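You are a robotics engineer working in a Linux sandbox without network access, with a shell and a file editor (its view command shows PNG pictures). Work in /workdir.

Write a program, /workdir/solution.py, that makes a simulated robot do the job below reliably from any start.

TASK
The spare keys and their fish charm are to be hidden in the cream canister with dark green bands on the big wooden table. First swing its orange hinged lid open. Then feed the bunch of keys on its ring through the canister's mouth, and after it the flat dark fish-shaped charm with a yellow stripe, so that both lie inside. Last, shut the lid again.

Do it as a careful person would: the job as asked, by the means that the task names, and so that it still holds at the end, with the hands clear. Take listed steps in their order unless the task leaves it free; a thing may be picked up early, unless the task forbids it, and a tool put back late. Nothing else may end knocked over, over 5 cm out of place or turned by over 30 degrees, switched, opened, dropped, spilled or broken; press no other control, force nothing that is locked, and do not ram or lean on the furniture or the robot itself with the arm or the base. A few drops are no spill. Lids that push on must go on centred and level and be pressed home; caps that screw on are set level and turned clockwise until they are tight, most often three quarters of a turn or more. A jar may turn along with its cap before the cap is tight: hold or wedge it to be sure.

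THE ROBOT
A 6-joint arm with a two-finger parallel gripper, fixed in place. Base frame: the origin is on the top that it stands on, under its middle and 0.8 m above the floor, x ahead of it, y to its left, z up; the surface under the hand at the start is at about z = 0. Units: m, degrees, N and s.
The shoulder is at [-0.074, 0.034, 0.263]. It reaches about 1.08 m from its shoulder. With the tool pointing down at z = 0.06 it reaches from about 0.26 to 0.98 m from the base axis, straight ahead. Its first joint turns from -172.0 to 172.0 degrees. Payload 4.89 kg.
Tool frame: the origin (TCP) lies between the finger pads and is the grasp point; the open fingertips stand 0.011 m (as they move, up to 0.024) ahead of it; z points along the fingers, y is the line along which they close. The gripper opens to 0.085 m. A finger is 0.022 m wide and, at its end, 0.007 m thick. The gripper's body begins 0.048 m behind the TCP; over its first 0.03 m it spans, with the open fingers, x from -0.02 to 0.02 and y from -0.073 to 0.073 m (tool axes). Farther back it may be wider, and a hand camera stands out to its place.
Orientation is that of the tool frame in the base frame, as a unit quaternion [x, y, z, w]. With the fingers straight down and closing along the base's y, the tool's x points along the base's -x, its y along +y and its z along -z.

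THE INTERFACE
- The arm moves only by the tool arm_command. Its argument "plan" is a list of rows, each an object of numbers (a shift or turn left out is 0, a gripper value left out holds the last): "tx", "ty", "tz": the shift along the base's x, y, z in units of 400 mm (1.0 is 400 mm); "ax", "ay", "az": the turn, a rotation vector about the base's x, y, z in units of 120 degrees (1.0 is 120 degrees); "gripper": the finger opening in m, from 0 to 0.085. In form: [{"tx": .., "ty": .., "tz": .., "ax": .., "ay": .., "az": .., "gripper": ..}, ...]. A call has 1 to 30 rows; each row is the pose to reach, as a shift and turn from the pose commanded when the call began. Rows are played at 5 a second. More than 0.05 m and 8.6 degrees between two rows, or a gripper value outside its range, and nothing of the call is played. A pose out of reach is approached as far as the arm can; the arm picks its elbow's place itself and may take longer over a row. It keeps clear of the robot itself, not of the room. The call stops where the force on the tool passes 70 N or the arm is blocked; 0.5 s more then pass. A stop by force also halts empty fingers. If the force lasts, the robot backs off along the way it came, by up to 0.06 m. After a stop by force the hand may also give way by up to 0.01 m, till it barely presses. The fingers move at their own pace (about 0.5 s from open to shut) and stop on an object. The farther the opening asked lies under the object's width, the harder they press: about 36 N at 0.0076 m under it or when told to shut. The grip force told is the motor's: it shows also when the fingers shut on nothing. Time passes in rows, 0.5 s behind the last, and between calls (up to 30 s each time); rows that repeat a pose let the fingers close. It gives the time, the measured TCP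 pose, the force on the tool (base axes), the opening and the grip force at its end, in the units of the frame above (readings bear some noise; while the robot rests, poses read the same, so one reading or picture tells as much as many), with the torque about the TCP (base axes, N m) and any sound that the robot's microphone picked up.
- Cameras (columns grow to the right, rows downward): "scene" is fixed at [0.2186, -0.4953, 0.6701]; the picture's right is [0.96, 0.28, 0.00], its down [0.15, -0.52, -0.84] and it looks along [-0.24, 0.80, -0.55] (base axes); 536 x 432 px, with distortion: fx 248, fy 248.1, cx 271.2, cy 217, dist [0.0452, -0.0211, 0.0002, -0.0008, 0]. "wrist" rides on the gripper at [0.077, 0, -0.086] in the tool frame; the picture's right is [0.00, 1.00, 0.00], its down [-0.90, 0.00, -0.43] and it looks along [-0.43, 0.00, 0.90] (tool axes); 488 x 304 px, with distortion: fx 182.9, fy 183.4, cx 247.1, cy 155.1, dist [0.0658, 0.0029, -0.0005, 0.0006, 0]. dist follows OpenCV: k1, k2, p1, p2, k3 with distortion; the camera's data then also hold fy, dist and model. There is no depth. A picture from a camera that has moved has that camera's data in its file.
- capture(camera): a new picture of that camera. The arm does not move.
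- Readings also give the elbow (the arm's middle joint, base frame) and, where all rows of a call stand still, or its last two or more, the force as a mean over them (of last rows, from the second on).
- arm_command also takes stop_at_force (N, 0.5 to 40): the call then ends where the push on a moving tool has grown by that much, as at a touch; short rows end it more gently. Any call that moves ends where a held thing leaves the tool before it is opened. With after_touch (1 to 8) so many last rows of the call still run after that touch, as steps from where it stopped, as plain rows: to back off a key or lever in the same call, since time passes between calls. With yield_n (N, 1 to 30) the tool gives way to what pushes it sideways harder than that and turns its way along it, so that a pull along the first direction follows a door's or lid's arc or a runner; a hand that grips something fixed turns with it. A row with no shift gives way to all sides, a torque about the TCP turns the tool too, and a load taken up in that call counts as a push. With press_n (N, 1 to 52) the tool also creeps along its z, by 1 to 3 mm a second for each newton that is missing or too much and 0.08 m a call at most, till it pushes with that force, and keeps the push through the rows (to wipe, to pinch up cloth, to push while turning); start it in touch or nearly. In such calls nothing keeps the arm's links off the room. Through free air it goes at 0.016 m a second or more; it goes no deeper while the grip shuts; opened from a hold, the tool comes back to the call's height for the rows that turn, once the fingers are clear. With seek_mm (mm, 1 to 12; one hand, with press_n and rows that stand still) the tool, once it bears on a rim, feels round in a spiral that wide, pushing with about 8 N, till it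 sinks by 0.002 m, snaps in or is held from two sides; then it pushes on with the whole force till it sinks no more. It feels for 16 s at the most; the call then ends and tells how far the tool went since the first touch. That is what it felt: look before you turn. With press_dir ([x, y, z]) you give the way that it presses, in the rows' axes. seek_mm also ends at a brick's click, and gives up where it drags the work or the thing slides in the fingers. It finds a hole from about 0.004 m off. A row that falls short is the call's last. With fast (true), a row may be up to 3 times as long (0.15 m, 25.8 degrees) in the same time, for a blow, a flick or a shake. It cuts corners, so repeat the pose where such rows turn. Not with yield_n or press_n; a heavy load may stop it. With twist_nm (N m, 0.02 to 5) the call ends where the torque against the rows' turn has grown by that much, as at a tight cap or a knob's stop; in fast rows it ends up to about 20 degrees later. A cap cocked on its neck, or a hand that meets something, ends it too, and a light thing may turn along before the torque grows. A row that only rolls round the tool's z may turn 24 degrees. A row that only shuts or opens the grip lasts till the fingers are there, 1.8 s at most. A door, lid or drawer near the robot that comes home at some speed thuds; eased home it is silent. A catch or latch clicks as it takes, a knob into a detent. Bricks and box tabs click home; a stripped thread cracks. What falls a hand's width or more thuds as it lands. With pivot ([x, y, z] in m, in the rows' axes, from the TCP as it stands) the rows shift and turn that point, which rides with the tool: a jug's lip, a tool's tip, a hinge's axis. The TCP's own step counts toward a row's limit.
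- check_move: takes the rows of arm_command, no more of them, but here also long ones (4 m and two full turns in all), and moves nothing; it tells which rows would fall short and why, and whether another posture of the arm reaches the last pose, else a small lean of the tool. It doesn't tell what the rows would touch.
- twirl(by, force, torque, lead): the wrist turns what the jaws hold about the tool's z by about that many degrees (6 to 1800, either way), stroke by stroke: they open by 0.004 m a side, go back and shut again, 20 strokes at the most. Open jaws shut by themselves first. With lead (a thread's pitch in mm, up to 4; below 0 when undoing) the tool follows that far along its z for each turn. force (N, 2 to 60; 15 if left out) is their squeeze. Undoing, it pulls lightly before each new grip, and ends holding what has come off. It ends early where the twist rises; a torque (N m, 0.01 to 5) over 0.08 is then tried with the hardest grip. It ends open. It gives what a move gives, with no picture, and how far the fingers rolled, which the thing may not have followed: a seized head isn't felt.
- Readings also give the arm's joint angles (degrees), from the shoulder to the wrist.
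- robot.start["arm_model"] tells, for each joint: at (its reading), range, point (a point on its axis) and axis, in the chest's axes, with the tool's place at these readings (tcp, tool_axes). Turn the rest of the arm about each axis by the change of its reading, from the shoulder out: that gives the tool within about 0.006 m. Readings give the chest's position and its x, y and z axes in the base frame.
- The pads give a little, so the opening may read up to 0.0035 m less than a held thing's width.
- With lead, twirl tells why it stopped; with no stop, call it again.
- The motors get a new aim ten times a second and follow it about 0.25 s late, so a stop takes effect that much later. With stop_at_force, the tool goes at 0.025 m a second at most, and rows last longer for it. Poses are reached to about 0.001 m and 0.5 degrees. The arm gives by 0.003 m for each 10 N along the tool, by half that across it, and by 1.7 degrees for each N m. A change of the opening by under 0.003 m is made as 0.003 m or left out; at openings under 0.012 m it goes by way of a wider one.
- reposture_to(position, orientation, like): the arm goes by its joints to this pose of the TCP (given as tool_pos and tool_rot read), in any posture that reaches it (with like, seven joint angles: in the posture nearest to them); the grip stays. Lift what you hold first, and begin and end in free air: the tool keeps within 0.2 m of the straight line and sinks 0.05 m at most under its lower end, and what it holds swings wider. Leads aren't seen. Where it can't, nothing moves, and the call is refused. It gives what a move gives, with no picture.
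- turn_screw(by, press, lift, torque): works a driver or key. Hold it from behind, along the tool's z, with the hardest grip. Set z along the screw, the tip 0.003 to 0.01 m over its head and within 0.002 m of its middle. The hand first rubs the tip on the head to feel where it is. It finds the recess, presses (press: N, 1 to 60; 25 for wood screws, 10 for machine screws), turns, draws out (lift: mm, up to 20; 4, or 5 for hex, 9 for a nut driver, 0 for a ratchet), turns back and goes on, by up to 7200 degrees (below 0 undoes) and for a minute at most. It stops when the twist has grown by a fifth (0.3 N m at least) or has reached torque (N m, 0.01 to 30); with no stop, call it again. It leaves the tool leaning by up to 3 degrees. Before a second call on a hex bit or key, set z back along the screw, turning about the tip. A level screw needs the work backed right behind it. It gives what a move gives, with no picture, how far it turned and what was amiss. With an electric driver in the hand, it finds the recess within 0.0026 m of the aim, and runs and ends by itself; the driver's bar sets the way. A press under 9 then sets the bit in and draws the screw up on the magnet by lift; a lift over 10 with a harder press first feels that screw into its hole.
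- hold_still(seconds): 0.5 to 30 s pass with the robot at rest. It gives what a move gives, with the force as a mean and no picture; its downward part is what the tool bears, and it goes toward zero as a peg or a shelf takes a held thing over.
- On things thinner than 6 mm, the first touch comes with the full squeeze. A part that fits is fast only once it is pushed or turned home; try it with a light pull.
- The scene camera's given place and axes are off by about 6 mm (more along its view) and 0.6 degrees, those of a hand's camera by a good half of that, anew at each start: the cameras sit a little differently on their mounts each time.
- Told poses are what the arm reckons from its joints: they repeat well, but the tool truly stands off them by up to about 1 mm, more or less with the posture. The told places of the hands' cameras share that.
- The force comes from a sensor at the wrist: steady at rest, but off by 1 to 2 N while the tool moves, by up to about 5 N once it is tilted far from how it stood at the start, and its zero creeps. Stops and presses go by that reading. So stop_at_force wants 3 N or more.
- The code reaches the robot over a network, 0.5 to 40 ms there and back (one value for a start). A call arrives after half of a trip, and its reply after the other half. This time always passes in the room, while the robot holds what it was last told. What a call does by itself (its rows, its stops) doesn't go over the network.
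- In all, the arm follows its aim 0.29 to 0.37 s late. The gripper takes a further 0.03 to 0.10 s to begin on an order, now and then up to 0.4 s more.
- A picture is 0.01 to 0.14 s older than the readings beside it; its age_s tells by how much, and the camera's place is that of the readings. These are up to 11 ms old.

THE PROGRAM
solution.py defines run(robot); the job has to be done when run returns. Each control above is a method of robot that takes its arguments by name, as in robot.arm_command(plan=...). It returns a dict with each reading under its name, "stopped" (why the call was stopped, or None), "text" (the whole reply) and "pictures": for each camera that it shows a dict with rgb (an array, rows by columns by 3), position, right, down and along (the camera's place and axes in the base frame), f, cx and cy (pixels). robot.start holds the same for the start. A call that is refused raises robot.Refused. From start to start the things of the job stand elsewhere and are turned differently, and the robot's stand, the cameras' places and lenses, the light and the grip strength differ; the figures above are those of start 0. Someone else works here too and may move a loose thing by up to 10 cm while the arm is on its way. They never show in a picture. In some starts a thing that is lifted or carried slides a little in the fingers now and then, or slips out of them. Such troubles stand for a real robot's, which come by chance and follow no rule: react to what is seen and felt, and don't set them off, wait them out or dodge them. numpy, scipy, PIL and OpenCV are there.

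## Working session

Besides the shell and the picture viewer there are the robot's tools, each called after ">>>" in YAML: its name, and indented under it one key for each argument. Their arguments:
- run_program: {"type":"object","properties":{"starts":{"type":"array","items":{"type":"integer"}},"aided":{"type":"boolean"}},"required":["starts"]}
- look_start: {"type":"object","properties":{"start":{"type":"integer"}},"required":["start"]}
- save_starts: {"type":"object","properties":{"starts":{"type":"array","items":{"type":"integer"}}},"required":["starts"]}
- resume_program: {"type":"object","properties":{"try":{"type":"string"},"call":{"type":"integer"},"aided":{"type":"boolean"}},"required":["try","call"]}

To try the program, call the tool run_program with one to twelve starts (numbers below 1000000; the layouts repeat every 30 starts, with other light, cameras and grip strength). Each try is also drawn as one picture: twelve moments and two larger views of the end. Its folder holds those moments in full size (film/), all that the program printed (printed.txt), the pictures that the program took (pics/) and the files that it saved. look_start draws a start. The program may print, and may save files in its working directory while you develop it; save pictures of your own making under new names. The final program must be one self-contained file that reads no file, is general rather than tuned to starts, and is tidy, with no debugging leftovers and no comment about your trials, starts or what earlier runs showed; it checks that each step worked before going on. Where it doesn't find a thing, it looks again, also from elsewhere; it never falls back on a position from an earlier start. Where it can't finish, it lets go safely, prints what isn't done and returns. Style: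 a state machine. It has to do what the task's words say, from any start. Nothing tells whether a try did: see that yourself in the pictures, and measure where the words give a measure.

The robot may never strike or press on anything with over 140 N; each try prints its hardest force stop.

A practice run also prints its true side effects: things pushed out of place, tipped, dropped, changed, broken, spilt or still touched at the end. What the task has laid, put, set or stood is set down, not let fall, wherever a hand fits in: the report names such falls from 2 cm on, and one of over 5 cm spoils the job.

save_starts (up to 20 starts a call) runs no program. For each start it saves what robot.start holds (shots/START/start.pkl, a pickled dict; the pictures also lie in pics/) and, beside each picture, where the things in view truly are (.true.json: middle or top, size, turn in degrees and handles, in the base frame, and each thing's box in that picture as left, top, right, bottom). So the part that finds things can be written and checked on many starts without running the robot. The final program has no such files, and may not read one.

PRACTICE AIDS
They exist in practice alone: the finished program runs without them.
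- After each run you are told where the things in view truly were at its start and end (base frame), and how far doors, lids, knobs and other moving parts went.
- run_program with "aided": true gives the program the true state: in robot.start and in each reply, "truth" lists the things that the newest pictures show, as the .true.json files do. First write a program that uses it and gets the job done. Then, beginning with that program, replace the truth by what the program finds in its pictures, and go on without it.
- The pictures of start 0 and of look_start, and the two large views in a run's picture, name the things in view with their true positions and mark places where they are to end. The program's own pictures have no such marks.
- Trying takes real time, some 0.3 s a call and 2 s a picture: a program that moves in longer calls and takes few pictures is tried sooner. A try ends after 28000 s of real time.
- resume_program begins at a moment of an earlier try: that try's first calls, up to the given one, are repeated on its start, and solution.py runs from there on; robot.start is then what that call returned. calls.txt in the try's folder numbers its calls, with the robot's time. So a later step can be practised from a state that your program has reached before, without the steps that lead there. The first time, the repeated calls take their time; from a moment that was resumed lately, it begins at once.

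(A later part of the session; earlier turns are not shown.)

```bash
cd /workdir; ls; wc -l src/*; cat src/70_job*
```

```text
__pycache__
dev
pics
runs
shots
solution.py
src
start0
survey.py
   93 src/00_head.py
  110 src/10_models.py
   90 src/15_things.py
   87 src/20_kin.py
  276 src/30_plan.py
   73 src/40_picture.py
  177 src/45_cansight.py
  133 src/50_sight.py
   72 src/60_arm.py
  482 src/70_job.py
 1593 total
# ------------------------------------------------------------------------------------- the job

class State(Enum):
    FIND_CANISTER = auto()
    MEASURE_CANISTER = auto()
    CHECK_CANISTER = auto()
    FIND_THING = auto()
    LIFT_LID = auto()
    PUSH_LID_OPEN = auto()
    PICK = auto()
    SET_ASIDE = auto()
    FEED = auto()
    CHECK_INSIDE = auto()
    SHUT_LID = auto()
    DONE = auto()


MOST_VISITS = 18            # of any one state
AWKWARD = 2.4               # the cost from which a grasp is worth making room for
TAB_SWING, SHUT_ENOUGH = 60 * DEG, 5 * DEG
RELEASE = 0.009             # how much the fingers open to let go
NUDGES = (0, 0.007, -0.007)     # shifts of the aim at the mouth, one for each try with the same hold
SURVEY = [(-0.2, 0), (0.16, 0), (-0.36, 0), (0, -0.16), (0, 0.16), (-0.22, -0.18), (-0.22, 0.18), (0.25, -0.12),
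          (0.25, 0.12)]     # places to look at, (beyond, to the left of) the canister as the robot sees it


@dataclass(frozen=True, eq=False)
class Held:
    thing: Lying            # as it lay when it was pinched
    pose: np.ndarray        # of the tool at that moment
    width: float

    @property
    def points(self):
        """The thing's outline in the tool frame."""
        return apply(np.linalg.inv(self.pose) @ self.thing.pose, self.thing.shape.outline)

    def slid(self, shift):
        return replace(self, thing=replace(self.thing, x=self.thing.x + shift[0], y=self.thing.y + shift[1]))


class Job:
    """Each state does one step and notes what came of it; `decide` picks the next from these notes."""

    def __init__(self, robot):
        self.arm = Arm(robot)
        self.planner = Planner(robot.start)
        shots = robot.start["pictures"]
        self.start_pictures = [Picture(shots["wrist"], self.arm.pose, self.arm.opening), Picture(shots["scene"])]
        self.pictures = []          # taken since anything was last moved
        self.mount_error = np.zeros(3)
        self.bearings = []          # along which the canister is still to be looked for
        self.survey = itertools.cycle(SURVEY)
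        self.can = None
        self.measured = False
        self.can_checked = True     # False whenever the canister or its lid may have moved
        self.lid_pressed = False
        self.floor = None           # how the canister's floor looked when the last thing had arrived
        self.waiting = [KEYS, FISH]     # not yet seen inside, in their order
        self.target = None          # the thing to be looked for or picked next
        self.lying = {}             # where things have been seen on the table
        self.lost_at = {}           # where things went out of sight
        self.held = None
        self.let_go = False         # something may have arrived in the canister
        self.nudges = []            # those not yet tried with the thing that is held
        self.bad_spots = []         # where the table was not free
        self.misses = Counter()     # of each grip
        self.times_set_aside = Counter()
        self.visits = Counter()
        self.setbacks_in_a_row = Counter()

    def run(self):
        state = State.FIND_CANISTER
        while state is not State.DONE and self.visits[state] < MOST_VISITS:
            self.visits[state] += 1
            try:
                getattr(self, state.name.lower())()
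                self.setbacks_in_a_row[state] = 0
            except Setback as setback:
                self.setbacks_in_a_row[state] += 1
                print(f"{state.name}: {setback}")
            state = self.decide()
        self.finish(state)

    def decide(self):
        """The next state. A thing that the open lid would shut off is moved out of the way beforehand."""
        if self.can is None:
            return State.FIND_CANISTER
        if not self.measured:
            return State.MEASURE_CANISTER
        if not self.can_checked:
            return State.CHECK_CANISTER
        lid_open, lid_shut = self.can.angle > OPEN_ENOUGH, self.can.angle < SHUT_ENOUGH
        if self.held is not None:
            feedable = lid_open and self.held.thing.shape is self.waiting[0] and self.nudges
            return State.FEED if feedable else State.SET_ASIDE
        if self.let_go and lid_open:
            return State.CHECK_INSIDE
        if not self.waiting:
            return State.DONE if lid_shut and self.lid_pressed else State.SHUT_LID
        if lid_shut and self.setbacks_in_a_row[State.FIND_THING] < 4:
            for self.target in self.waiting:
                if self.target not in self.lying:
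                    return State.FIND_THING
                if self.gains_by_shut_lid(AWKWARD):
                    return State.PICK
        if not lid_open:
            return State.LIFT_LID if self.can.angle < 35 * DEG else State.PUSH_LID_OPEN
        self.target = self.waiting[0]
        if self.target not in self.lying:
            return State.FIND_THING
        return State.SHUT_LID if self.gains_by_shut_lid(np.inf) else State.PICK

    def gains_by_shut_lid(self, limit):
        """Whether the open lid makes the target's grasp cost `limit` or more, and the shut lid does not."""
        def cost(angle):
            grasp = self.planner.best_grasp(self.lying[self.target], replace(self.can, angle=angle), self.misses)
            return grasp.cost if grasp else np.inf

        when_open = cost(max(self.can.angle, WIDE_OPEN))
        return when_open >= limit and self.times_set_aside[self.target] < 3 and cost(0.0) < when_open - 1.5

    # ---- moving and looking

    @property
    def load(self):
        return None if self.held is None else self.held.points

    def travel(self, goal, opening=None):
        """Go to `goal` by a free way; where the canister could be met, slowly and ready to stop."""
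        width = self.arm.opening if opening is None else opening
        route = self.planner.route(self.arm.aim, goal, self.can, width, self.load, 0.025 if self.held else 0.04)
        route = np.concatenate([route, route[[-1, -1]]])
        poses = self.planner.linkage.poses(route)
        near = self.planner.could_meet(route, self.can, width, self.load)[1:]
        wary = near & (np.diff(poses[:, 2, 3]) < 0.005)
        try:
            with self.carrying():
                for leg in np.split(np.arange(len(wary)), np.flatnonzero(np.diff(wary)) + 1):
                    if self.arm.follow(poses[leg + 1], opening, WARY_FORCE if wary[leg[0]] else None):
                        raise Setback("the hand met something on its way")
        except Setback:
            self.can_checked = False
            self.arm.retrace(poses)
            raise

    def move_over(self, spot, height, points=None, roll=None):
        self.travel(self.planner.view(spot, height, self.can, self.arm.pose, points, roll, self.load))

    def photograph(self):
        picture = self.arm.photograph().correct(self.mount_error)
        if self.held is None:
            self.pictures.append(picture)
        return picture

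    def look(self):
        """A new picture, and the canister as it shows there, if it does. It must still be in its place."""
        picture = self.photograph()
        seen = follow_canister(picture, self.can)
        if np.linalg.norm(seen.foot - self.can.foot) > 0.008 if seen else canister_is_missing(picture, self.can):
            self.can, self.can_checked = seen or self.can, False
            raise Setback("the canister is not where it was")
        return picture, seen

    def bearing(self, point):
        """The direction of a point as seen from the arm's first joint."""
        x, y = point[:2] - self.planner.linkage.hub[:2]
        return np.arctan2(y, x)

    def table_views(self, first=None):
        """The pictures at hand, then new ones: of the spot `first` and of the next places round the canister."""
        yield from self.pictures[::-1]
        outward = heading(self.bearing(self.can.foot))
        spots = (self.can.foot + beyond * outward + aside * np.cross(UP, outward)
                 for beyond, aside in itertools.islice(self.survey, 3))
        for spot in itertools.chain([] if first is None else [first], spots):
            self.move_over(spot, 0.32, spot + circle(0.12, count=8))
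            yield self.look()[0]

    # ---- the canister

    def find_canister(self):
        """Look where the start's pictures hint at the canister, and after that all round."""
        here = self.bearing(self.arm.pose[:3, 3])
        self.bearings += [self.bearing(can.foot) for can in map(spot_canister, self.start_pictures) if can]
        self.start_pictures = []
        self.bearings = self.bearings or sorted(np.arange(-105, 126, 33) * DEG, key=lambda way: abs(way - here))
        self.travel(self.planner.lookout(self.bearings.pop(0)), WIDE)
        self.can = spot_canister(self.photograph())

    def measure_canister(self):
        """Look at the shut lid from two opposite sides, which also shows how the camera sits."""
        top = self.can.foot + LID_TOP * UP
        roll = np.copysign(np.pi / 2, self.planner.linkage.postures(self.arm.pose)[ROLL])
        found = None
        try:
            pair = []
            for side in (1, -1):
                self.move_over(top, 0.18, top + circle(0.06, count=12), side * roll)
                pair.append(self.photograph())
            found = measure_shut_canister(pair, self.can)
        finally:
            self.can, self.mount_error = found or (None, self.mount_error)
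        if found is None:
            raise Setback("the two views do not show one canister")
        self.measured = True
        for picture in self.pictures:
            picture.correct(self.mount_error)

    def check_canister(self):
        """See where the canister stands and how far its lid is open; in doubt, from another place each time."""
        doubt = self.setbacks_in_a_row[State.CHECK_CANISTER]
        top = self.can.foot + RIM_HEIGHT * UP
        points = np.concatenate([top + circle(0.055, count=8), apply(self.can.lid_frame(), LID_POINTS[::12])])
        height = (0.18 if self.can.angle < 20 * DEG else 0.24) + 0.05 * min(doubt, 2)
        spot = top + 0.04 * (doubt > 1) * heading(2.0 * doubt)
        self.move_over(spot, height, points, np.sin(doubt) if doubt else None)
        seen = survey_canister(self.photograph(), self.can)
        if seen is None:
            raise Setback("the canister does not show clearly")
        if np.linalg.norm(seen.foot - self.can.foot) > 0.015:
            self.can = replace(seen, yaw=self.can.yaw)
            raise Setback("the canister has to be looked at in its new place")
        self.can, self.can_checked = seen, True

    def lift_lid(self):
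        """Pinch the tab and swing the lid up until the fingertips fit under it."""
        self.travel(self.planner.lid_lift(self.can, TAB_SWING)[0], TAB_OPENING)
        picture, seen = self.look()
        if seen:
            expected = self.can.yaw
            self.can = snap([picture], best_yaw([picture], replace(seen, angle=self.can.angle), 0.002), (3, 0))[0]
            if abs(wrap(self.can.yaw - expected)) > 10 * DEG:
                raise Setback("the tab is not where it was expected")
        before, swing, _ = self.planner.lid_lift(self.can, TAB_SWING)
        if np.abs(before - self.arm.aim)[:3, :3].max() > 0.1:
            self.travel(before)
        self.can_checked = self.lid_pressed = False
        self.arm.go(before)
        try:
            self.arm.go(swing[0], 0.005, touch=TOUCH_FORCE)
            if np.linalg.norm(self.arm.pose[:3, 3] - swing[0, :3, 3]) > 0.003:
                raise Setback("a finger met the lid")
            self.arm.set_fingers(TAB_WIDTH - 0.003)
            if abs(self.arm.opening - TAB_WIDTH) > 0.002:
                raise Setback("the fingers missed the tab")
            self.arm.follow(swing[1:])
            self.can = replace(self.can, angle=TAB_SWING)
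            self.can_checked = abs(self.arm.opening - TAB_WIDTH) < 0.002
        finally:
            self.arm.set_fingers(TAB_OPENING)
            self.arm.go(shifted(self.arm.pose, -0.045 * self.arm.pose[:3, 2]))

    def begin_push(self, end):
        """Bring the shut fingertips next to the lid; gives the rest of the way that pushes it to `end`."""
        path = self.planner.lid_push(self.can, end)
        self.travel(path[0], 0.0)
        self.look()
        self.can_checked = False
        try:
            if self.arm.go(path[1], 0.005, touch=TOUCH_FORCE):
                raise Setback("the fingers came down on the lid")
            self.look()
        except Setback:
            self.arm.go(path[0])
            raise
        self.can = replace(self.can, angle=end)
        return path[2:]

    def push_lid_open(self):
        """Push the half-open lid on from below, past upright."""
        path = self.begin_push(WIDE_OPEN)
        try:
            self.arm.follow(path, touch=6.0)
        finally:
            self.arm.go(shifted(self.arm.pose, 0.03 * heading(self.can.yaw) + 0.01 * UP))

    def shut_lid(self):
        """Push the lid over from behind, then press it down until it bears on the rim."""
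        path = self.begin_push(6 * DEG)
        try:
            if not self.arm.follow(path, touch=8.0):
                touched = self.arm.go(shifted(self.arm.pose, -0.016 * UP), 0.001, touch=5.0)
                gap = apply(self.arm.pose, tip_corners(0.0))[:, 2].min() - LID_TOP
                self.lid_pressed = touched and abs(gap) < 0.004
        finally:
            self.arm.rise(0.03)

    # ---- the keys and the fish

    def faces(self):
        """The faces that the target may show: it can only have turned over by falling."""
        return (0, 1) if self.target in self.lost_at else (0,)

    def find_thing(self):
        for picture in self.table_views(self.lost_at.get(self.target)):
            thing = find(self.target, picture, self.can, self.can.foot, 0.52, self.faces(), 0.5)
            if thing:
                self.lying[self.target] = thing
                return
        self.pictures.clear()
        raise Setback(f"the {self.target.name} cannot be found")

    def locate(self):
        """The target as a new picture shows it near where it was last seen, unless the fingers hide it."""
        picture = self.look()[0]
        last = self.lying.pop(self.target)
        thing = find(self.target, picture, self.can, last.pose[:3, 3], 0.13, self.faces(), 0.6)
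        if thing is None and picture.sample(apply(last.pose, self.target.outline)[None])[1].mean() < 0.6:
            thing = last
        if thing is None:
            self.pictures.clear()
            self.lost_at[self.target] = last.pose[:3, 3] * [1, 1, 0]
            raise Setback(f"the {self.target.name} is not where it was")
        self.lying[self.target] = thing
        return thing

    def pick(self):
        """Look at the target from above and again from just over it, then pinch it."""
        thing = self.lying[self.target]
        spot = thing.pose[:3, 3]
        grasp = self.planner.best_grasp(thing, self.can, self.misses)
        roll = self.planner.linkage.postures(grasp.pose)[ROLL] if grasp else None
        self.move_over(spot, 0.22, spot + circle(0.05, count=8), roll)
        thing = self.locate()
        grasp = self.planner.best_grasp(thing, self.can, self.misses)
        if grasp is None:
            raise Setback(f"there is no room to take the {self.target.name}")
        self.travel(shifted(grasp.pose, HOVER * UP), grasp.grip.opening)
        seen = self.locate()
        if np.hypot(seen.x - thing.x, seen.y - thing.y) > 0.012 or abs(wrap(seen.yaw - thing.yaw)) > 15 * DEG:
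            raise Setback(f"the {self.target.name} did not stay in place")
        for change in (0, -3, 3):
            corrected = self.planner.grasp(seen, self.can, grasp.grip, grasp.tilt + change * DEG, MARGIN / 4)
            if corrected:
                return self.pinch(seen, corrected)
        self.misses[grasp.grip] += 1
        raise Setback(f"there is no room to take the {self.target.name} this way")

    def pinch(self, thing, grasp):
        """Feel for the table with the open fingers, shut them just above it and lift."""
        grip = grasp.grip
        growth = (tip_length(grip.width) - tip_length(grip.opening)) * np.cos(grasp.tilt)
        on_table = shifted(grasp.pose, -growth * UP)
        self.arm.go(shifted(on_table, 0.035 * UP))
        try:
            touched = (self.arm.go(shifted(on_table, 0.009 * UP), 0.004, touch=TOUCH_FORCE)
                       or self.arm.go(shifted(on_table, -0.005 * UP), 0.001, touch=TOUCH_FORCE))
            high = self.arm.pose[2, 3] - on_table[2, 3]
            if not touched or high > 0.0028:
                raise Setback("the fingers did not come down on the table")
            self.arm.go(shifted(grasp.pose, (high + 0.0006) * UP))
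            self.arm.set_fingers(0.0)
            if not grip.width - 0.004 < self.arm.opening < grip.opening - 0.002:
                raise Setback(f"the fingers missed the {thing.shape.name}")
        except Setback:
            self.misses[grip] += 1
            self.pictures.clear()
            self.arm.go(shifted(self.arm.pose, 0.002 * UP), opening=grip.opening)
            self.arm.rise(HOVER)
            raise
        self.held, self.nudges = Held(thing, self.arm.pose, self.arm.opening), list(NUDGES)
        del self.lying[thing.shape]
        with self.carrying():
            self.arm.go(shifted(self.arm.pose, HOVER * UP), 0.01)

    @contextmanager
    def carrying(self):
        """Notice it when the held thing leaves the fingers."""
        try:
            yield
        finally:
            if self.held is not None and self.arm.opening < 0.004:
                shape, self.held = self.held.thing.shape, None
                below = self.lost_at[shape] = self.arm.pose[:3, 3] * [1, 1, 0]
                self.pictures.clear()
                if np.linalg.norm(below - self.can.foot) < 0.1 and self.arm.pose[2, 3] > RIM_HEIGHT / 2:
                    self.let_go, self.can_checked = shape is self.waiting[0], False
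                raise Setback(f"the {shape.name} slipped out of the fingers")

    def set_aside(self):
        """Lay the held thing on bare table where the open lid will not be in the way."""
        thing, pose = self.free_place()
        self.travel(shifted(pose, HOVER * UP))
        with self.carrying():
            touched = (self.arm.go(shifted(pose, 0.007 * UP), 0.005, touch=TOUCH_FORCE)
                       or self.arm.go(shifted(pose, -0.006 * UP), 0.001, touch=TOUCH_FORCE))
            if not touched or self.arm.pose[2, 3] > pose[2, 3] + 0.015:
                self.bad_spots.append(thing.pose[:3, 3])
                self.arm.go(shifted(pose, HOVER * UP))
                raise Setback("the table is not free there")
        self.lying[thing.shape] = thing
        self.times_set_aside[thing.shape] += 1
        self.release()
        self.arm.rise(HOVER)

    def release(self):
        width, self.held = self.held.width, None
        self.pictures.clear()
        self.arm.set_fingers(min(width + RELEASE, WIDE))

    def free_place(self):
        """How the held thing could lie nearby and be easy to take, and the tool's pose to lay it so."""
        held = self.held
        lay = held.thing.pose[:3, 3]
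        open_can = replace(self.can, angle=WIDE_OPEN)
        outward = heading(self.bearing(self.can.foot))
        for picture in self.table_views():
            spots = [spot for spot in bare_table(picture, self.can, 0.06)
                     if np.linalg.norm(spot - self.can.foot) > 0.15
                     and all(np.linalg.norm(spot - bad) > 0.06 for bad in self.bad_spots)]
            for spot in sorted(spots, key=lambda spot: np.linalg.norm(spot - lay) + 0.5 * spot @ outward)[:24:3]:
                thing = replace(held.thing, x=spot[0], y=spot[1])
                pose = shifted(held.pose, thing.pose[:3, 3] - lay)
                way_down = line(shifted(pose, HOVER * UP), pose, 0.02)
                if self.planner.room_along(way_down, self.can, held.width + RELEASE) > 2 * MARGIN:
                    grasp = self.planner.best_grasp(thing, open_can, self.misses)
                    if grasp and grasp.cost < AWKWARD / 2:
                        return thing, pose
        raise Setback("there is no free place on the table")

    def way_in(self, held, like=None):
        """Tool poses over the mouth and deep in it; a hold that does not fit through is given up."""
        poses = self.planner.feeding(self.can, held.points, held.width + RELEASE, like)
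        if poses is None:
            self.nudges.clear()
            raise Setback(f"the {held.thing.shape.name} does not fit through the mouth as it is held")
        return poses

    def feed(self):
        """Take the held thing through the mouth as deep as the hand fits, and let go of it there."""
        held = self.held
        over, _ = self.way_in(held)
        self.travel(over)
        picture, seen = self.look()
        self.can = replace(self.can, x=seen.x, y=seen.y) if seen else self.can
        slide = mark_shift(held.thing, picture, picture.tool @ np.linalg.inv(held.pose), 0.035)
        along = unit(held.pose[:3, 0] * [1, 1, 0])
        held = held.slid(along * ((0.0 if slide is None else slide @ along) + self.nudges.pop(0)))
        over, deep = self.way_in(held, over)
        self.travel(over)
        with self.carrying():
            try:
                self.arm.go(deep, 0.004, touch=3.0)
                if apply(self.arm.pose, held.points)[:, 2].mean() > RIM_HEIGHT - 0.012:
                    raise Setback(f"the {held.thing.shape.name} caught on the rim")
                self.look()
            except Setback:
                self.arm.go(over, 0.01)
                raise
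        self.lost_at[held.thing.shape] = self.can.foot
        self.let_go = True
        self.release()
        self.arm.go(over)

    def check_inside(self):
        """Look through the mouth for the thing that was let go."""
        self.move_over(self.can.foot + RIM_HEIGHT * UP, 0.17)
        picture, seen = self.look()
        floor = canister_floor(picture, seen or self.can)
        self.let_go = False
        if not has_arrived(self.waiting[0], floor, self.floor):
            raise Setback(f"the {self.waiting[0].name} did not arrive")
        self.floor = floor
        self.waiting.pop(0)

    def finish(self, state):
        """Leave the hand empty and clear, and tell what is not done."""
        with suppress(Setback):
            if self.held is not None:
                self.travel(shifted(self.held.pose, HOVER * UP))
                self.arm.go(self.held.pose, 0.004, touch=TOUCH_FORCE)
                self.release()
        with suppress(Setback):
            self.arm.rise(0.03)
        if state is not State.DONE:
            left = [f"the {shape.name} into the canister" for shape in self.waiting]
            print(f"Gave up at {state.name}. Not done: {', '.join(left + ['the lid shut over them'])}.")


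def run(robot):
    Job(robot).run()
```

```bash
cd /workdir; cat src/00_head.py src/10_models.py src/15_things.py src/20_kin.py
```

```text
"""Hide the keys and their fish charm in the tea canister.

A state machine (class Job) finds the canister, swings its lid open, feeds the keys and then the
fish through the mouth and shuts the lid. Things are found by laying models of their shapes over
the pictures; every motion is checked against a model of the arm and the canister before it is made.
Lengths are in metres and angles in radians, in the robot's base frame, unless said otherwise.
"""
import itertools
from collections import Counter
from contextlib import contextmanager, suppress
from dataclasses import dataclass, replace
from enum import Enum, auto
from functools import lru_cache

import cv2
import numpy as np
from scipy.spatial.transform import Rotation

DEG = np.pi / 180
UP = np.array([0.0, 0.0, 1.0])


class Setback(Exception):
    """A step did not work; the state machine decides how to go on."""


# ------------------------------------------------------------------------------------ geometry

def unit(v):
    return v / np.linalg.norm(v, axis=-1, keepdims=True)


def heading(angle):
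    """Level unit vectors at these angles from the x axis."""
    return np.stack([np.cos(angle), np.sin(angle), np.zeros_like(angle)], -1)


def turn(axis, angle):
    """The matrix of a rotation."""
    return Rotation.from_rotvec(unit(np.asarray(axis, float)) * angle).as_matrix()


def wrap(angle):
    return (angle + np.pi) % (2 * np.pi) - np.pi


def frame(position, rotation=np.eye(3)):
    """A pose as a 4 x 4 matrix."""
    pose = np.eye(4)
    pose[:3, :3], pose[:3, 3] = rotation, position
    return pose


def shifted(pose, shift):
    return frame(pose[:3, 3] + shift, pose[:3, :3])


def apply(poses, points):
    """Points (n, 3) given in one frame or a stack of frames, in the frames' parent."""
    return points @ np.swapaxes(poses[..., :3, :3], -1, -2) + poses[..., None, :3, 3]


def pointing_down(yaw, tilt=0.0, lean=0.0):
    """Tool axes with x along `yaw`, then tilted about the tool's y and leant about its x."""
    level = np.column_stack([heading(yaw), heading(yaw - np.pi / 2), -UP])
    return level @ turn([0, 1, 0], tilt) @ turn([1, 0, 0], lean)


def slant(poses):
    """The angle between the tool's z and straight down."""
    return np.arccos(np.clip(-poses[..., 2, 2], -1, 1))


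def line(start, end, step, spin=8 * DEG):
    """Poses on the straight way from `start` (left out) to `end`."""
    shift = end[:3, 3] - start[:3, 3]
    twist = Rotation.from_matrix(end[:3, :3] @ start[:3, :3].T).as_rotvec()
    count = int(max(1, np.ceil(np.linalg.norm(shift) / step), np.ceil(np.linalg.norm(twist) / spin)))
    return np.array([frame(start[:3, 3] + part * shift,
                           Rotation.from_rotvec(part * twist).as_matrix() @ start[:3, :3])
                     for part in np.arange(1, count + 1) / count])


def circle(radius, z=0.0, count=48):
    return radius * heading(np.arange(count) * 2 * np.pi / count) + z * UP


def box_distance(*spans):
    """Signed distance to a box, given (coordinate, low, high) for each of its axes."""
    out = [np.maximum(low - value, value - high) for value, low, high in spans]
    return np.sqrt(sum(np.maximum(o, 0) ** 2 for o in out)) + np.minimum(np.maximum.reduce(out), 0)


# -------------------------------------------------------------------------------- the canister

BODY_RADIUS, MOUTH_RADIUS, RIM_HEIGHT, FLOOR_HEIGHT = 0.050, 0.047, 0.130, 0.004
HINGE_BACK, HINGE_HEIGHT = 0.054, 0.131
LID_RADIUS, LID_THICKNESS = 0.0515, 0.006
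LID_TOP = HINGE_HEIGHT + LID_THICKNESS
TAB_END, TAB_WIDTH = 0.118, 0.020           # the tab's end is measured from the hinge
WIDE_OPEN, OPEN_ENOUGH = 105 * DEG, 97 * DEG


@dataclass(frozen=True)
class Canister:
    x: float
    y: float
    yaw: float = 0.0        # from the middle towards the shut lid's tab
    angle: float = 0.0      # how far the lid is open

    @property
    def foot(self):
        return np.array([self.x, self.y, 0.0])

    @property
    def height(self):
        return LID_TOP + TAB_END * np.sin(self.angle)

    def lid_frame(self, angle=None):
        """At the hinge, with x along the lid to its tab and z out of the lid's top."""
        angle = self.angle if angle is None else angle
        return frame(self.foot - HINGE_BACK * heading(self.yaw) + HINGE_HEIGHT * UP,
                     turn(UP, self.yaw) @ turn([0, -1, 0], angle))

    def body_distance(self, points):
        radius = np.hypot(points[..., 0] - self.x, points[..., 1] - self.y)
        return box_distance((radius, MOUTH_RADIUS, BODY_RADIUS), (points[..., 2], -1, RIM_HEIGHT))

    def lid_distance(self, points, angle=None):
        angle = self.angle if angle is None else angle
        shut = self.lid_frame(0.0)
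        ahead, across, high = np.moveaxis((points - shut[:3, 3]) @ shut[:3, :3], -1, 0)
        along = ahead * np.cos(angle) + high * np.sin(angle)
        above = (high * np.cos(angle) - ahead * np.sin(angle), 0, LID_THICKNESS)
        disc = box_distance((np.hypot(along - HINGE_BACK, across), -1, LID_RADIUS), above)
        tab = box_distance((along, HINGE_BACK, TAB_END), (across, -TAB_WIDTH / 2, TAB_WIDTH / 2), above)
        return np.minimum(disc, tab)

    def distance(self, points):
        return np.minimum(self.body_distance(points), self.lid_distance(points))


# ------------------------------------------------------------------------------------ the hand

WIDE, FINGER_HALF_WIDTH, FINGER_END = 0.085, 0.011, 0.007
CAMERA_AT = np.array([0.077, 0.0, -0.086])


def tip_length(opening):
    """How far the fingertips stand ahead of the TCP."""
    return np.interp(opening, [0, 0.02, 0.035, 0.045, 0.055, 0.07, WIDE],
                     [0.0243, 0.0241, 0.0231, 0.022, 0.0203, 0.0163, 0.011])


def tip_corners(opening):
    """The outer corners of the two fingertips, in the tool frame."""
    outer = opening / 2 + FINGER_END
    return np.array([(x, y, tip_length(opening))
                     for x in (-FINGER_HALF_WIDTH, FINGER_HALF_WIDTH) for y in (-outer, outer)])


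def section(z, x0, x1, y0, y1):
    """The corners of a rectangle across the tool's z."""
    return np.array([(x0, y0, z), (x1, y0, z), (x1, y1, z), (x0, y1, z)])


def finger_sections(opening):
    """Cross-sections of each finger and its links in the tool frame, from the tip backwards."""
    tip, gap = tip_length(opening), opening / 2
    knuckle, joint = 0.064 + gap / 4.5, -0.0635 - 0.28 * opening
    finger = np.array([section(tip, -0.011, 0.011, gap, gap + FINGER_END),
                       section(tip - 0.010, -0.011, 0.011, gap, gap + 0.012),
                       section(tip - 0.038, -0.012, 0.012, gap, gap + 0.016),
                       section(tip - 0.043, -0.014, 0.014, gap - 0.002, min(gap + 0.034, knuckle)),
                       section(tip - 0.060, -0.020, 0.020, gap - 0.008, min(gap + 0.046, knuckle)),
                       section(joint + 0.007, -0.020, 0.020, 0.0, knuckle),
                       section(joint - 0.008, -0.016, 0.016, 0.0, knuckle - 0.003),
                       section(-0.097, -0.016, 0.016, 0.0, 0.040)])
    return [finger, finger * [1, -1, 1]]


def skin(sections, spacing=0.008):
    """Points on the surface that joins these cross-sections."""
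    points = []
    for near, far in zip(sections[:-1], sections[1:]):
        for part in np.linspace(0, 1, 2 + int(np.abs(far - near).max() / spacing)):
            ring = near + part * (far - near)
            for a, b in zip(ring, np.roll(ring, -1, 0)):
                points.append(np.linspace(a, b, 1 + int(np.linalg.norm(b - a) / spacing), endpoint=False))
    return np.concatenate(points)


HAND_BODY = np.concatenate(     # the gripper's body, the box on its back and the camera
    [circle(0.039, z, 20) for z in np.arange(-0.080, -0.19, -0.012)]
    + [skin([section(z, -0.057, -0.038, -0.020, 0.020) for z in (-0.082, -0.130)], 0.012),
       skin([section(z, 0.040, 0.102, -0.017, 0.017) for z in (-0.080, -0.128)], 0.012)])


@lru_cache(maxsize=None)
def hand_points(opening):
    return np.concatenate([skin(finger) for finger in finger_sections(opening)] + [HAND_BODY])


# ------------------------------------------------------------------------ the keys and the fish

WOOD, STEEL, BRASS, BLACK = (200, 150, 92), (180, 172, 150), (225, 195, 130), (70, 68, 60)
BLUE, YELLOW, WHITE = (105, 120, 175), (195, 180, 45), (240, 240, 225)
BLUE_TINT, YELLOW_TINT = 2, 3       # layers of tints()


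@dataclass(frozen=True)
class Grip:
    """A place to pinch a thing, in its own frame; `yaw` is the direction of the tool's x."""
    x: float
    y: float
    yaw: float
    width: float
    opening: float
    cost: float
    least_tilt: float       # in degrees, where only a corner of the pads has room on the thing


@dataclass(frozen=True, eq=False)
class Shape:
    """A flat thing. Each of its two faces is a list of (colour, corners in mm), from the bottom up."""
    name: str
    height: float
    edge: float             # how high it is where it is pinched
    faces: tuple
    mark: int               # the tint that tells it from other things
    grips: tuple

    @property
    def outline(self):
        corners = np.concatenate([part for _, part in self.faces[0]]).astype(np.float32)
        hull = cv2.convexHull(corners)[:, 0] / 1000
        return np.column_stack([hull, np.zeros(len(hull))])


def both_ways(x, y, yaw, width, opening, cost, blind_cost=0.0, least_tilt=0.0):
    """A grip, and the same with the hand turned about, where the camera sees less of the thing."""
    return (Grip(x, y, yaw * DEG, width, opening, cost, least_tilt),
            Grip(x, y, (yaw + 180) * DEG, width, opening, cost + blind_cost, least_tilt))


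def disc(x, y, radius):
    return circle(radius, count=16)[:, :2] + (x, y)


def symmetric(half):
    return np.array(half + [(x, -y) for x, y in half[::-1]], float)


def fan_of_keys(*heads):
    """Three keys on a ring, with heads of these colours."""
    parts = [(STEEL, disc(-21, -1, 13)), (WOOD, disc(-21, -1, 12))]
    for angle, head, blade in zip((-32, 0, 32), heads, (STEEL, BRASS, STEEL)):
        swung = turn(UP, angle * DEG)[:2, :2].T
        parts.append((blade, symmetric([(27, 4.2), (54, 4), (56, 1.5)]) @ swung + (-21, 0)))
        parts.append((head, symmetric([(5, 8), (8, 11), (25, 11), (28, 6)]) @ swung + (-21, 0)))
    return parts


KEYS = Shape("bunch of keys", 0.007, 0.002,
             (fan_of_keys(BLUE, STEEL, BLACK), fan_of_keys(BLACK, STEEL, BLUE)), BLUE_TINT,
             both_ways(0.032, 0.0, 180, 0.0088, 0.017, 0.0, 1.5)            # by the middle blade
             + both_ways(0.0205, 0.026, 212, 0.0088, 0.018, 0.6, 1.5)       # by an outer blade
             + both_ways(-0.0215, -0.001, 0, 0.0256, 0.035, 2.5, 1.5, 33))  # by the ring

FISH_BODY = (BLACK, symmetric([(-35, 3), (-28, 13), (-16, 18), (-3, 19.5), (9, 17), (18, 9.5), (35, 11)]))
FISH_FACE = [FISH_BODY, (YELLOW, symmetric([(-14, 16), (-2, 16)])), (WHITE, disc(-26.5, 4.5, 3.7))]
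FISH = Shape("fish", 0.006, 0.005, (FISH_FACE, [FISH_BODY]), YELLOW_TINT,
             both_ways(-0.005, 0.0, 0, 0.039, 0.052, 0.0)                   # across the body
             + both_ways(0.029, 0.0, 180, 0.020, 0.034, 0.9, 0.7)           # by the tail
             + both_ways(0.0005, 0.0, 90, 0.069, 0.081, 3.0)                # from nose to tail
             + sum((both_ways(-0.005, 0.0, skew, 0.039, 0.052 + (skew / 400) ** 2, (skew / 20) ** 2)
                    for skew in np.outer((-1, 1), (8, 12, 18, 24, 32, 40, 44, 48)).flat), ()))      # askew


@dataclass(frozen=True)
class Lying:
    """A thing as it lies on the table."""
    shape: Shape
    x: float
    y: float
    yaw: float
    face: int = 0

    @property
    def pose(self):
        return frame([self.x, self.y, self.shape.height / 2], turn(UP, self.yaw))


# -------------------------------------------------------------------------- the arm's postures

SWING, REACH, HEIGHT, PITCH, LEAN, ROLL = range(6)


class Linkage:
    """Kinematics of the arm, elbow up.

    A posture is (first joint, reach and height of the wrist in the arm's plane, outward pitch and
    sideways lean of the tool, last joint). Straight lines between postures stay within reach.
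    """

    def __init__(self, start):
        model = start["arm_model"]
        chest = np.array(start["chest position"])
        hub, shoulder, _, elbow, wrist, knee, _ = np.array(model["point"]) + chest
        side, tool_z = np.array(model["axis"][1]), np.array(model["tool_axes"][2])
        to_tcp = np.array(model["tcp"]) + chest - knee

        def in_plane(v):
            return np.linalg.norm(v - (v @ side) * side)

        self.hub = hub
        self.upper_arm, self.forearm = in_plane(elbow - shoulder), in_plane(wrist - elbow)
        self.upper_side, self.fore_side, self.tool_side = [(p - hub) @ side for p in (shoulder, elbow, knee)]
        self.tool_length = to_tcp @ tool_z
        self.wrist_length = np.linalg.norm(to_tcp - self.tool_length * tool_z)
        self.swing_limit, self.roll_limit = [(model["range"][j][1] - 4) * DEG for j in (0, 6)]

    def _axes(self, postures):
        out, side = heading(postures[..., SWING]), heading(postures[..., SWING] + np.pi / 2)
        pitch, lean = postures[..., PITCH, None], postures[..., LEAN, None]
        link = out * np.cos(pitch) + UP * np.sin(pitch)
        tool_z = (out * np.sin(pitch) - UP * np.cos(pitch)) * np.cos(lean) + side * np.sin(lean)
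        wrist = self.hub + postures[..., REACH, None] * out + postures[..., HEIGHT, None] * UP
        return out, side, link, tool_z, wrist

    def poses(self, postures):
        _, side, link, tool_z, wrist = self._axes(postures)
        roll = postures[..., ROLL, None]
        tool_x = -link * np.cos(roll) - np.cross(tool_z, link) * np.sin(roll)
        tcp = wrist + self.tool_side * side + self.wrist_length * link + self.tool_length * tool_z
        poses = np.zeros(postures.shape[:-1] + (4, 4))
        poses[..., :3, :] = np.stack([tool_x, np.cross(tool_z, tool_x), tool_z, tcp], -1)
        poses[..., 3, 3] = 1
        return poses

    def postures(self, poses):
        tool_x, tool_z = poses[..., :3, 0], poses[..., :3, 2]
        neck = poses[..., :3, 3] - self.tool_length * tool_z - self.hub
        radius = np.maximum(np.hypot(neck[..., 0], neck[..., 1]), self.tool_side)
        swing = np.arctan2(neck[..., 1], neck[..., 0]) - np.arcsin(self.tool_side / radius)
        out, side = heading(swing), heading(swing + np.pi / 2)
        link = unit(np.cross(tool_z, side))
        wrist = neck - self.wrist_length * link
        return np.stack([swing, (wrist * out).sum(-1), wrist[..., 2],
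                         np.arctan2(link[..., 2], (link * out).sum(-1)),
                         np.arcsin(np.clip((tool_z * side).sum(-1), -1, 1)),
                         np.arctan2((np.cross(tool_x, link) * tool_z).sum(-1), -(tool_x * link).sum(-1))], -1)

    def allows(self, postures, spare=0.006):
        """Which postures lie within the arm's reach and its joints' ranges."""
        span = np.hypot(postures[..., REACH], postures[..., HEIGHT])
        return ((span < self.upper_arm + self.forearm - spare) & (postures[..., REACH] > 0.135 + spare)
                & (np.abs(postures[..., SWING]) < self.swing_limit)
                & (np.abs(postures[..., ROLL]) < self.roll_limit - 6 * spare)
                & (np.abs(postures[..., LEAN]) < 65 * DEG)
                & (postures[..., PITCH] > -60 * DEG) & (postures[..., PITCH] < 80 * DEG))

    def balls(self, postures):
        """Middles (..., n, 3) and radii (n) of balls that cover the arm from its elbow to the flange."""
        out, side, link, tool_z, wrist = self._axes(postures)
        span = np.hypot(postures[..., REACH], postures[..., HEIGHT])
        bend = (self.upper_arm ** 2 + span ** 2 - self.forearm ** 2) / (2 * self.upper_arm * span)
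        rise = np.arctan2(postures[..., HEIGHT], postures[..., REACH]) + np.arccos(np.clip(bend, -1, 1))
        elbow = self.hub + self.upper_arm * (out * np.cos(rise[..., None]) + UP * np.sin(rise[..., None]))
        knee = wrist + self.tool_side * side
        neck = knee + self.wrist_length * link
        rods = [(elbow + self.fore_side * side, elbow + self.upper_side * side, 4, 0.07),
                (elbow + self.fore_side * side, wrist + self.fore_side * side, 12, 0.064),
                (wrist - 0.015 * side, knee, 6, 0.056),
                (knee - 0.02 * link, neck, 5, 0.054),
                (neck - 0.02 * tool_z, neck + 0.06 * tool_z, 4, 0.046)]
        middles = np.concatenate([np.linspace(a, b, count, axis=-2) for a, b, count, _ in rods], -2)
        return middles, np.concatenate([np.full(count, radius) for _, _, count, radius in rods])
```

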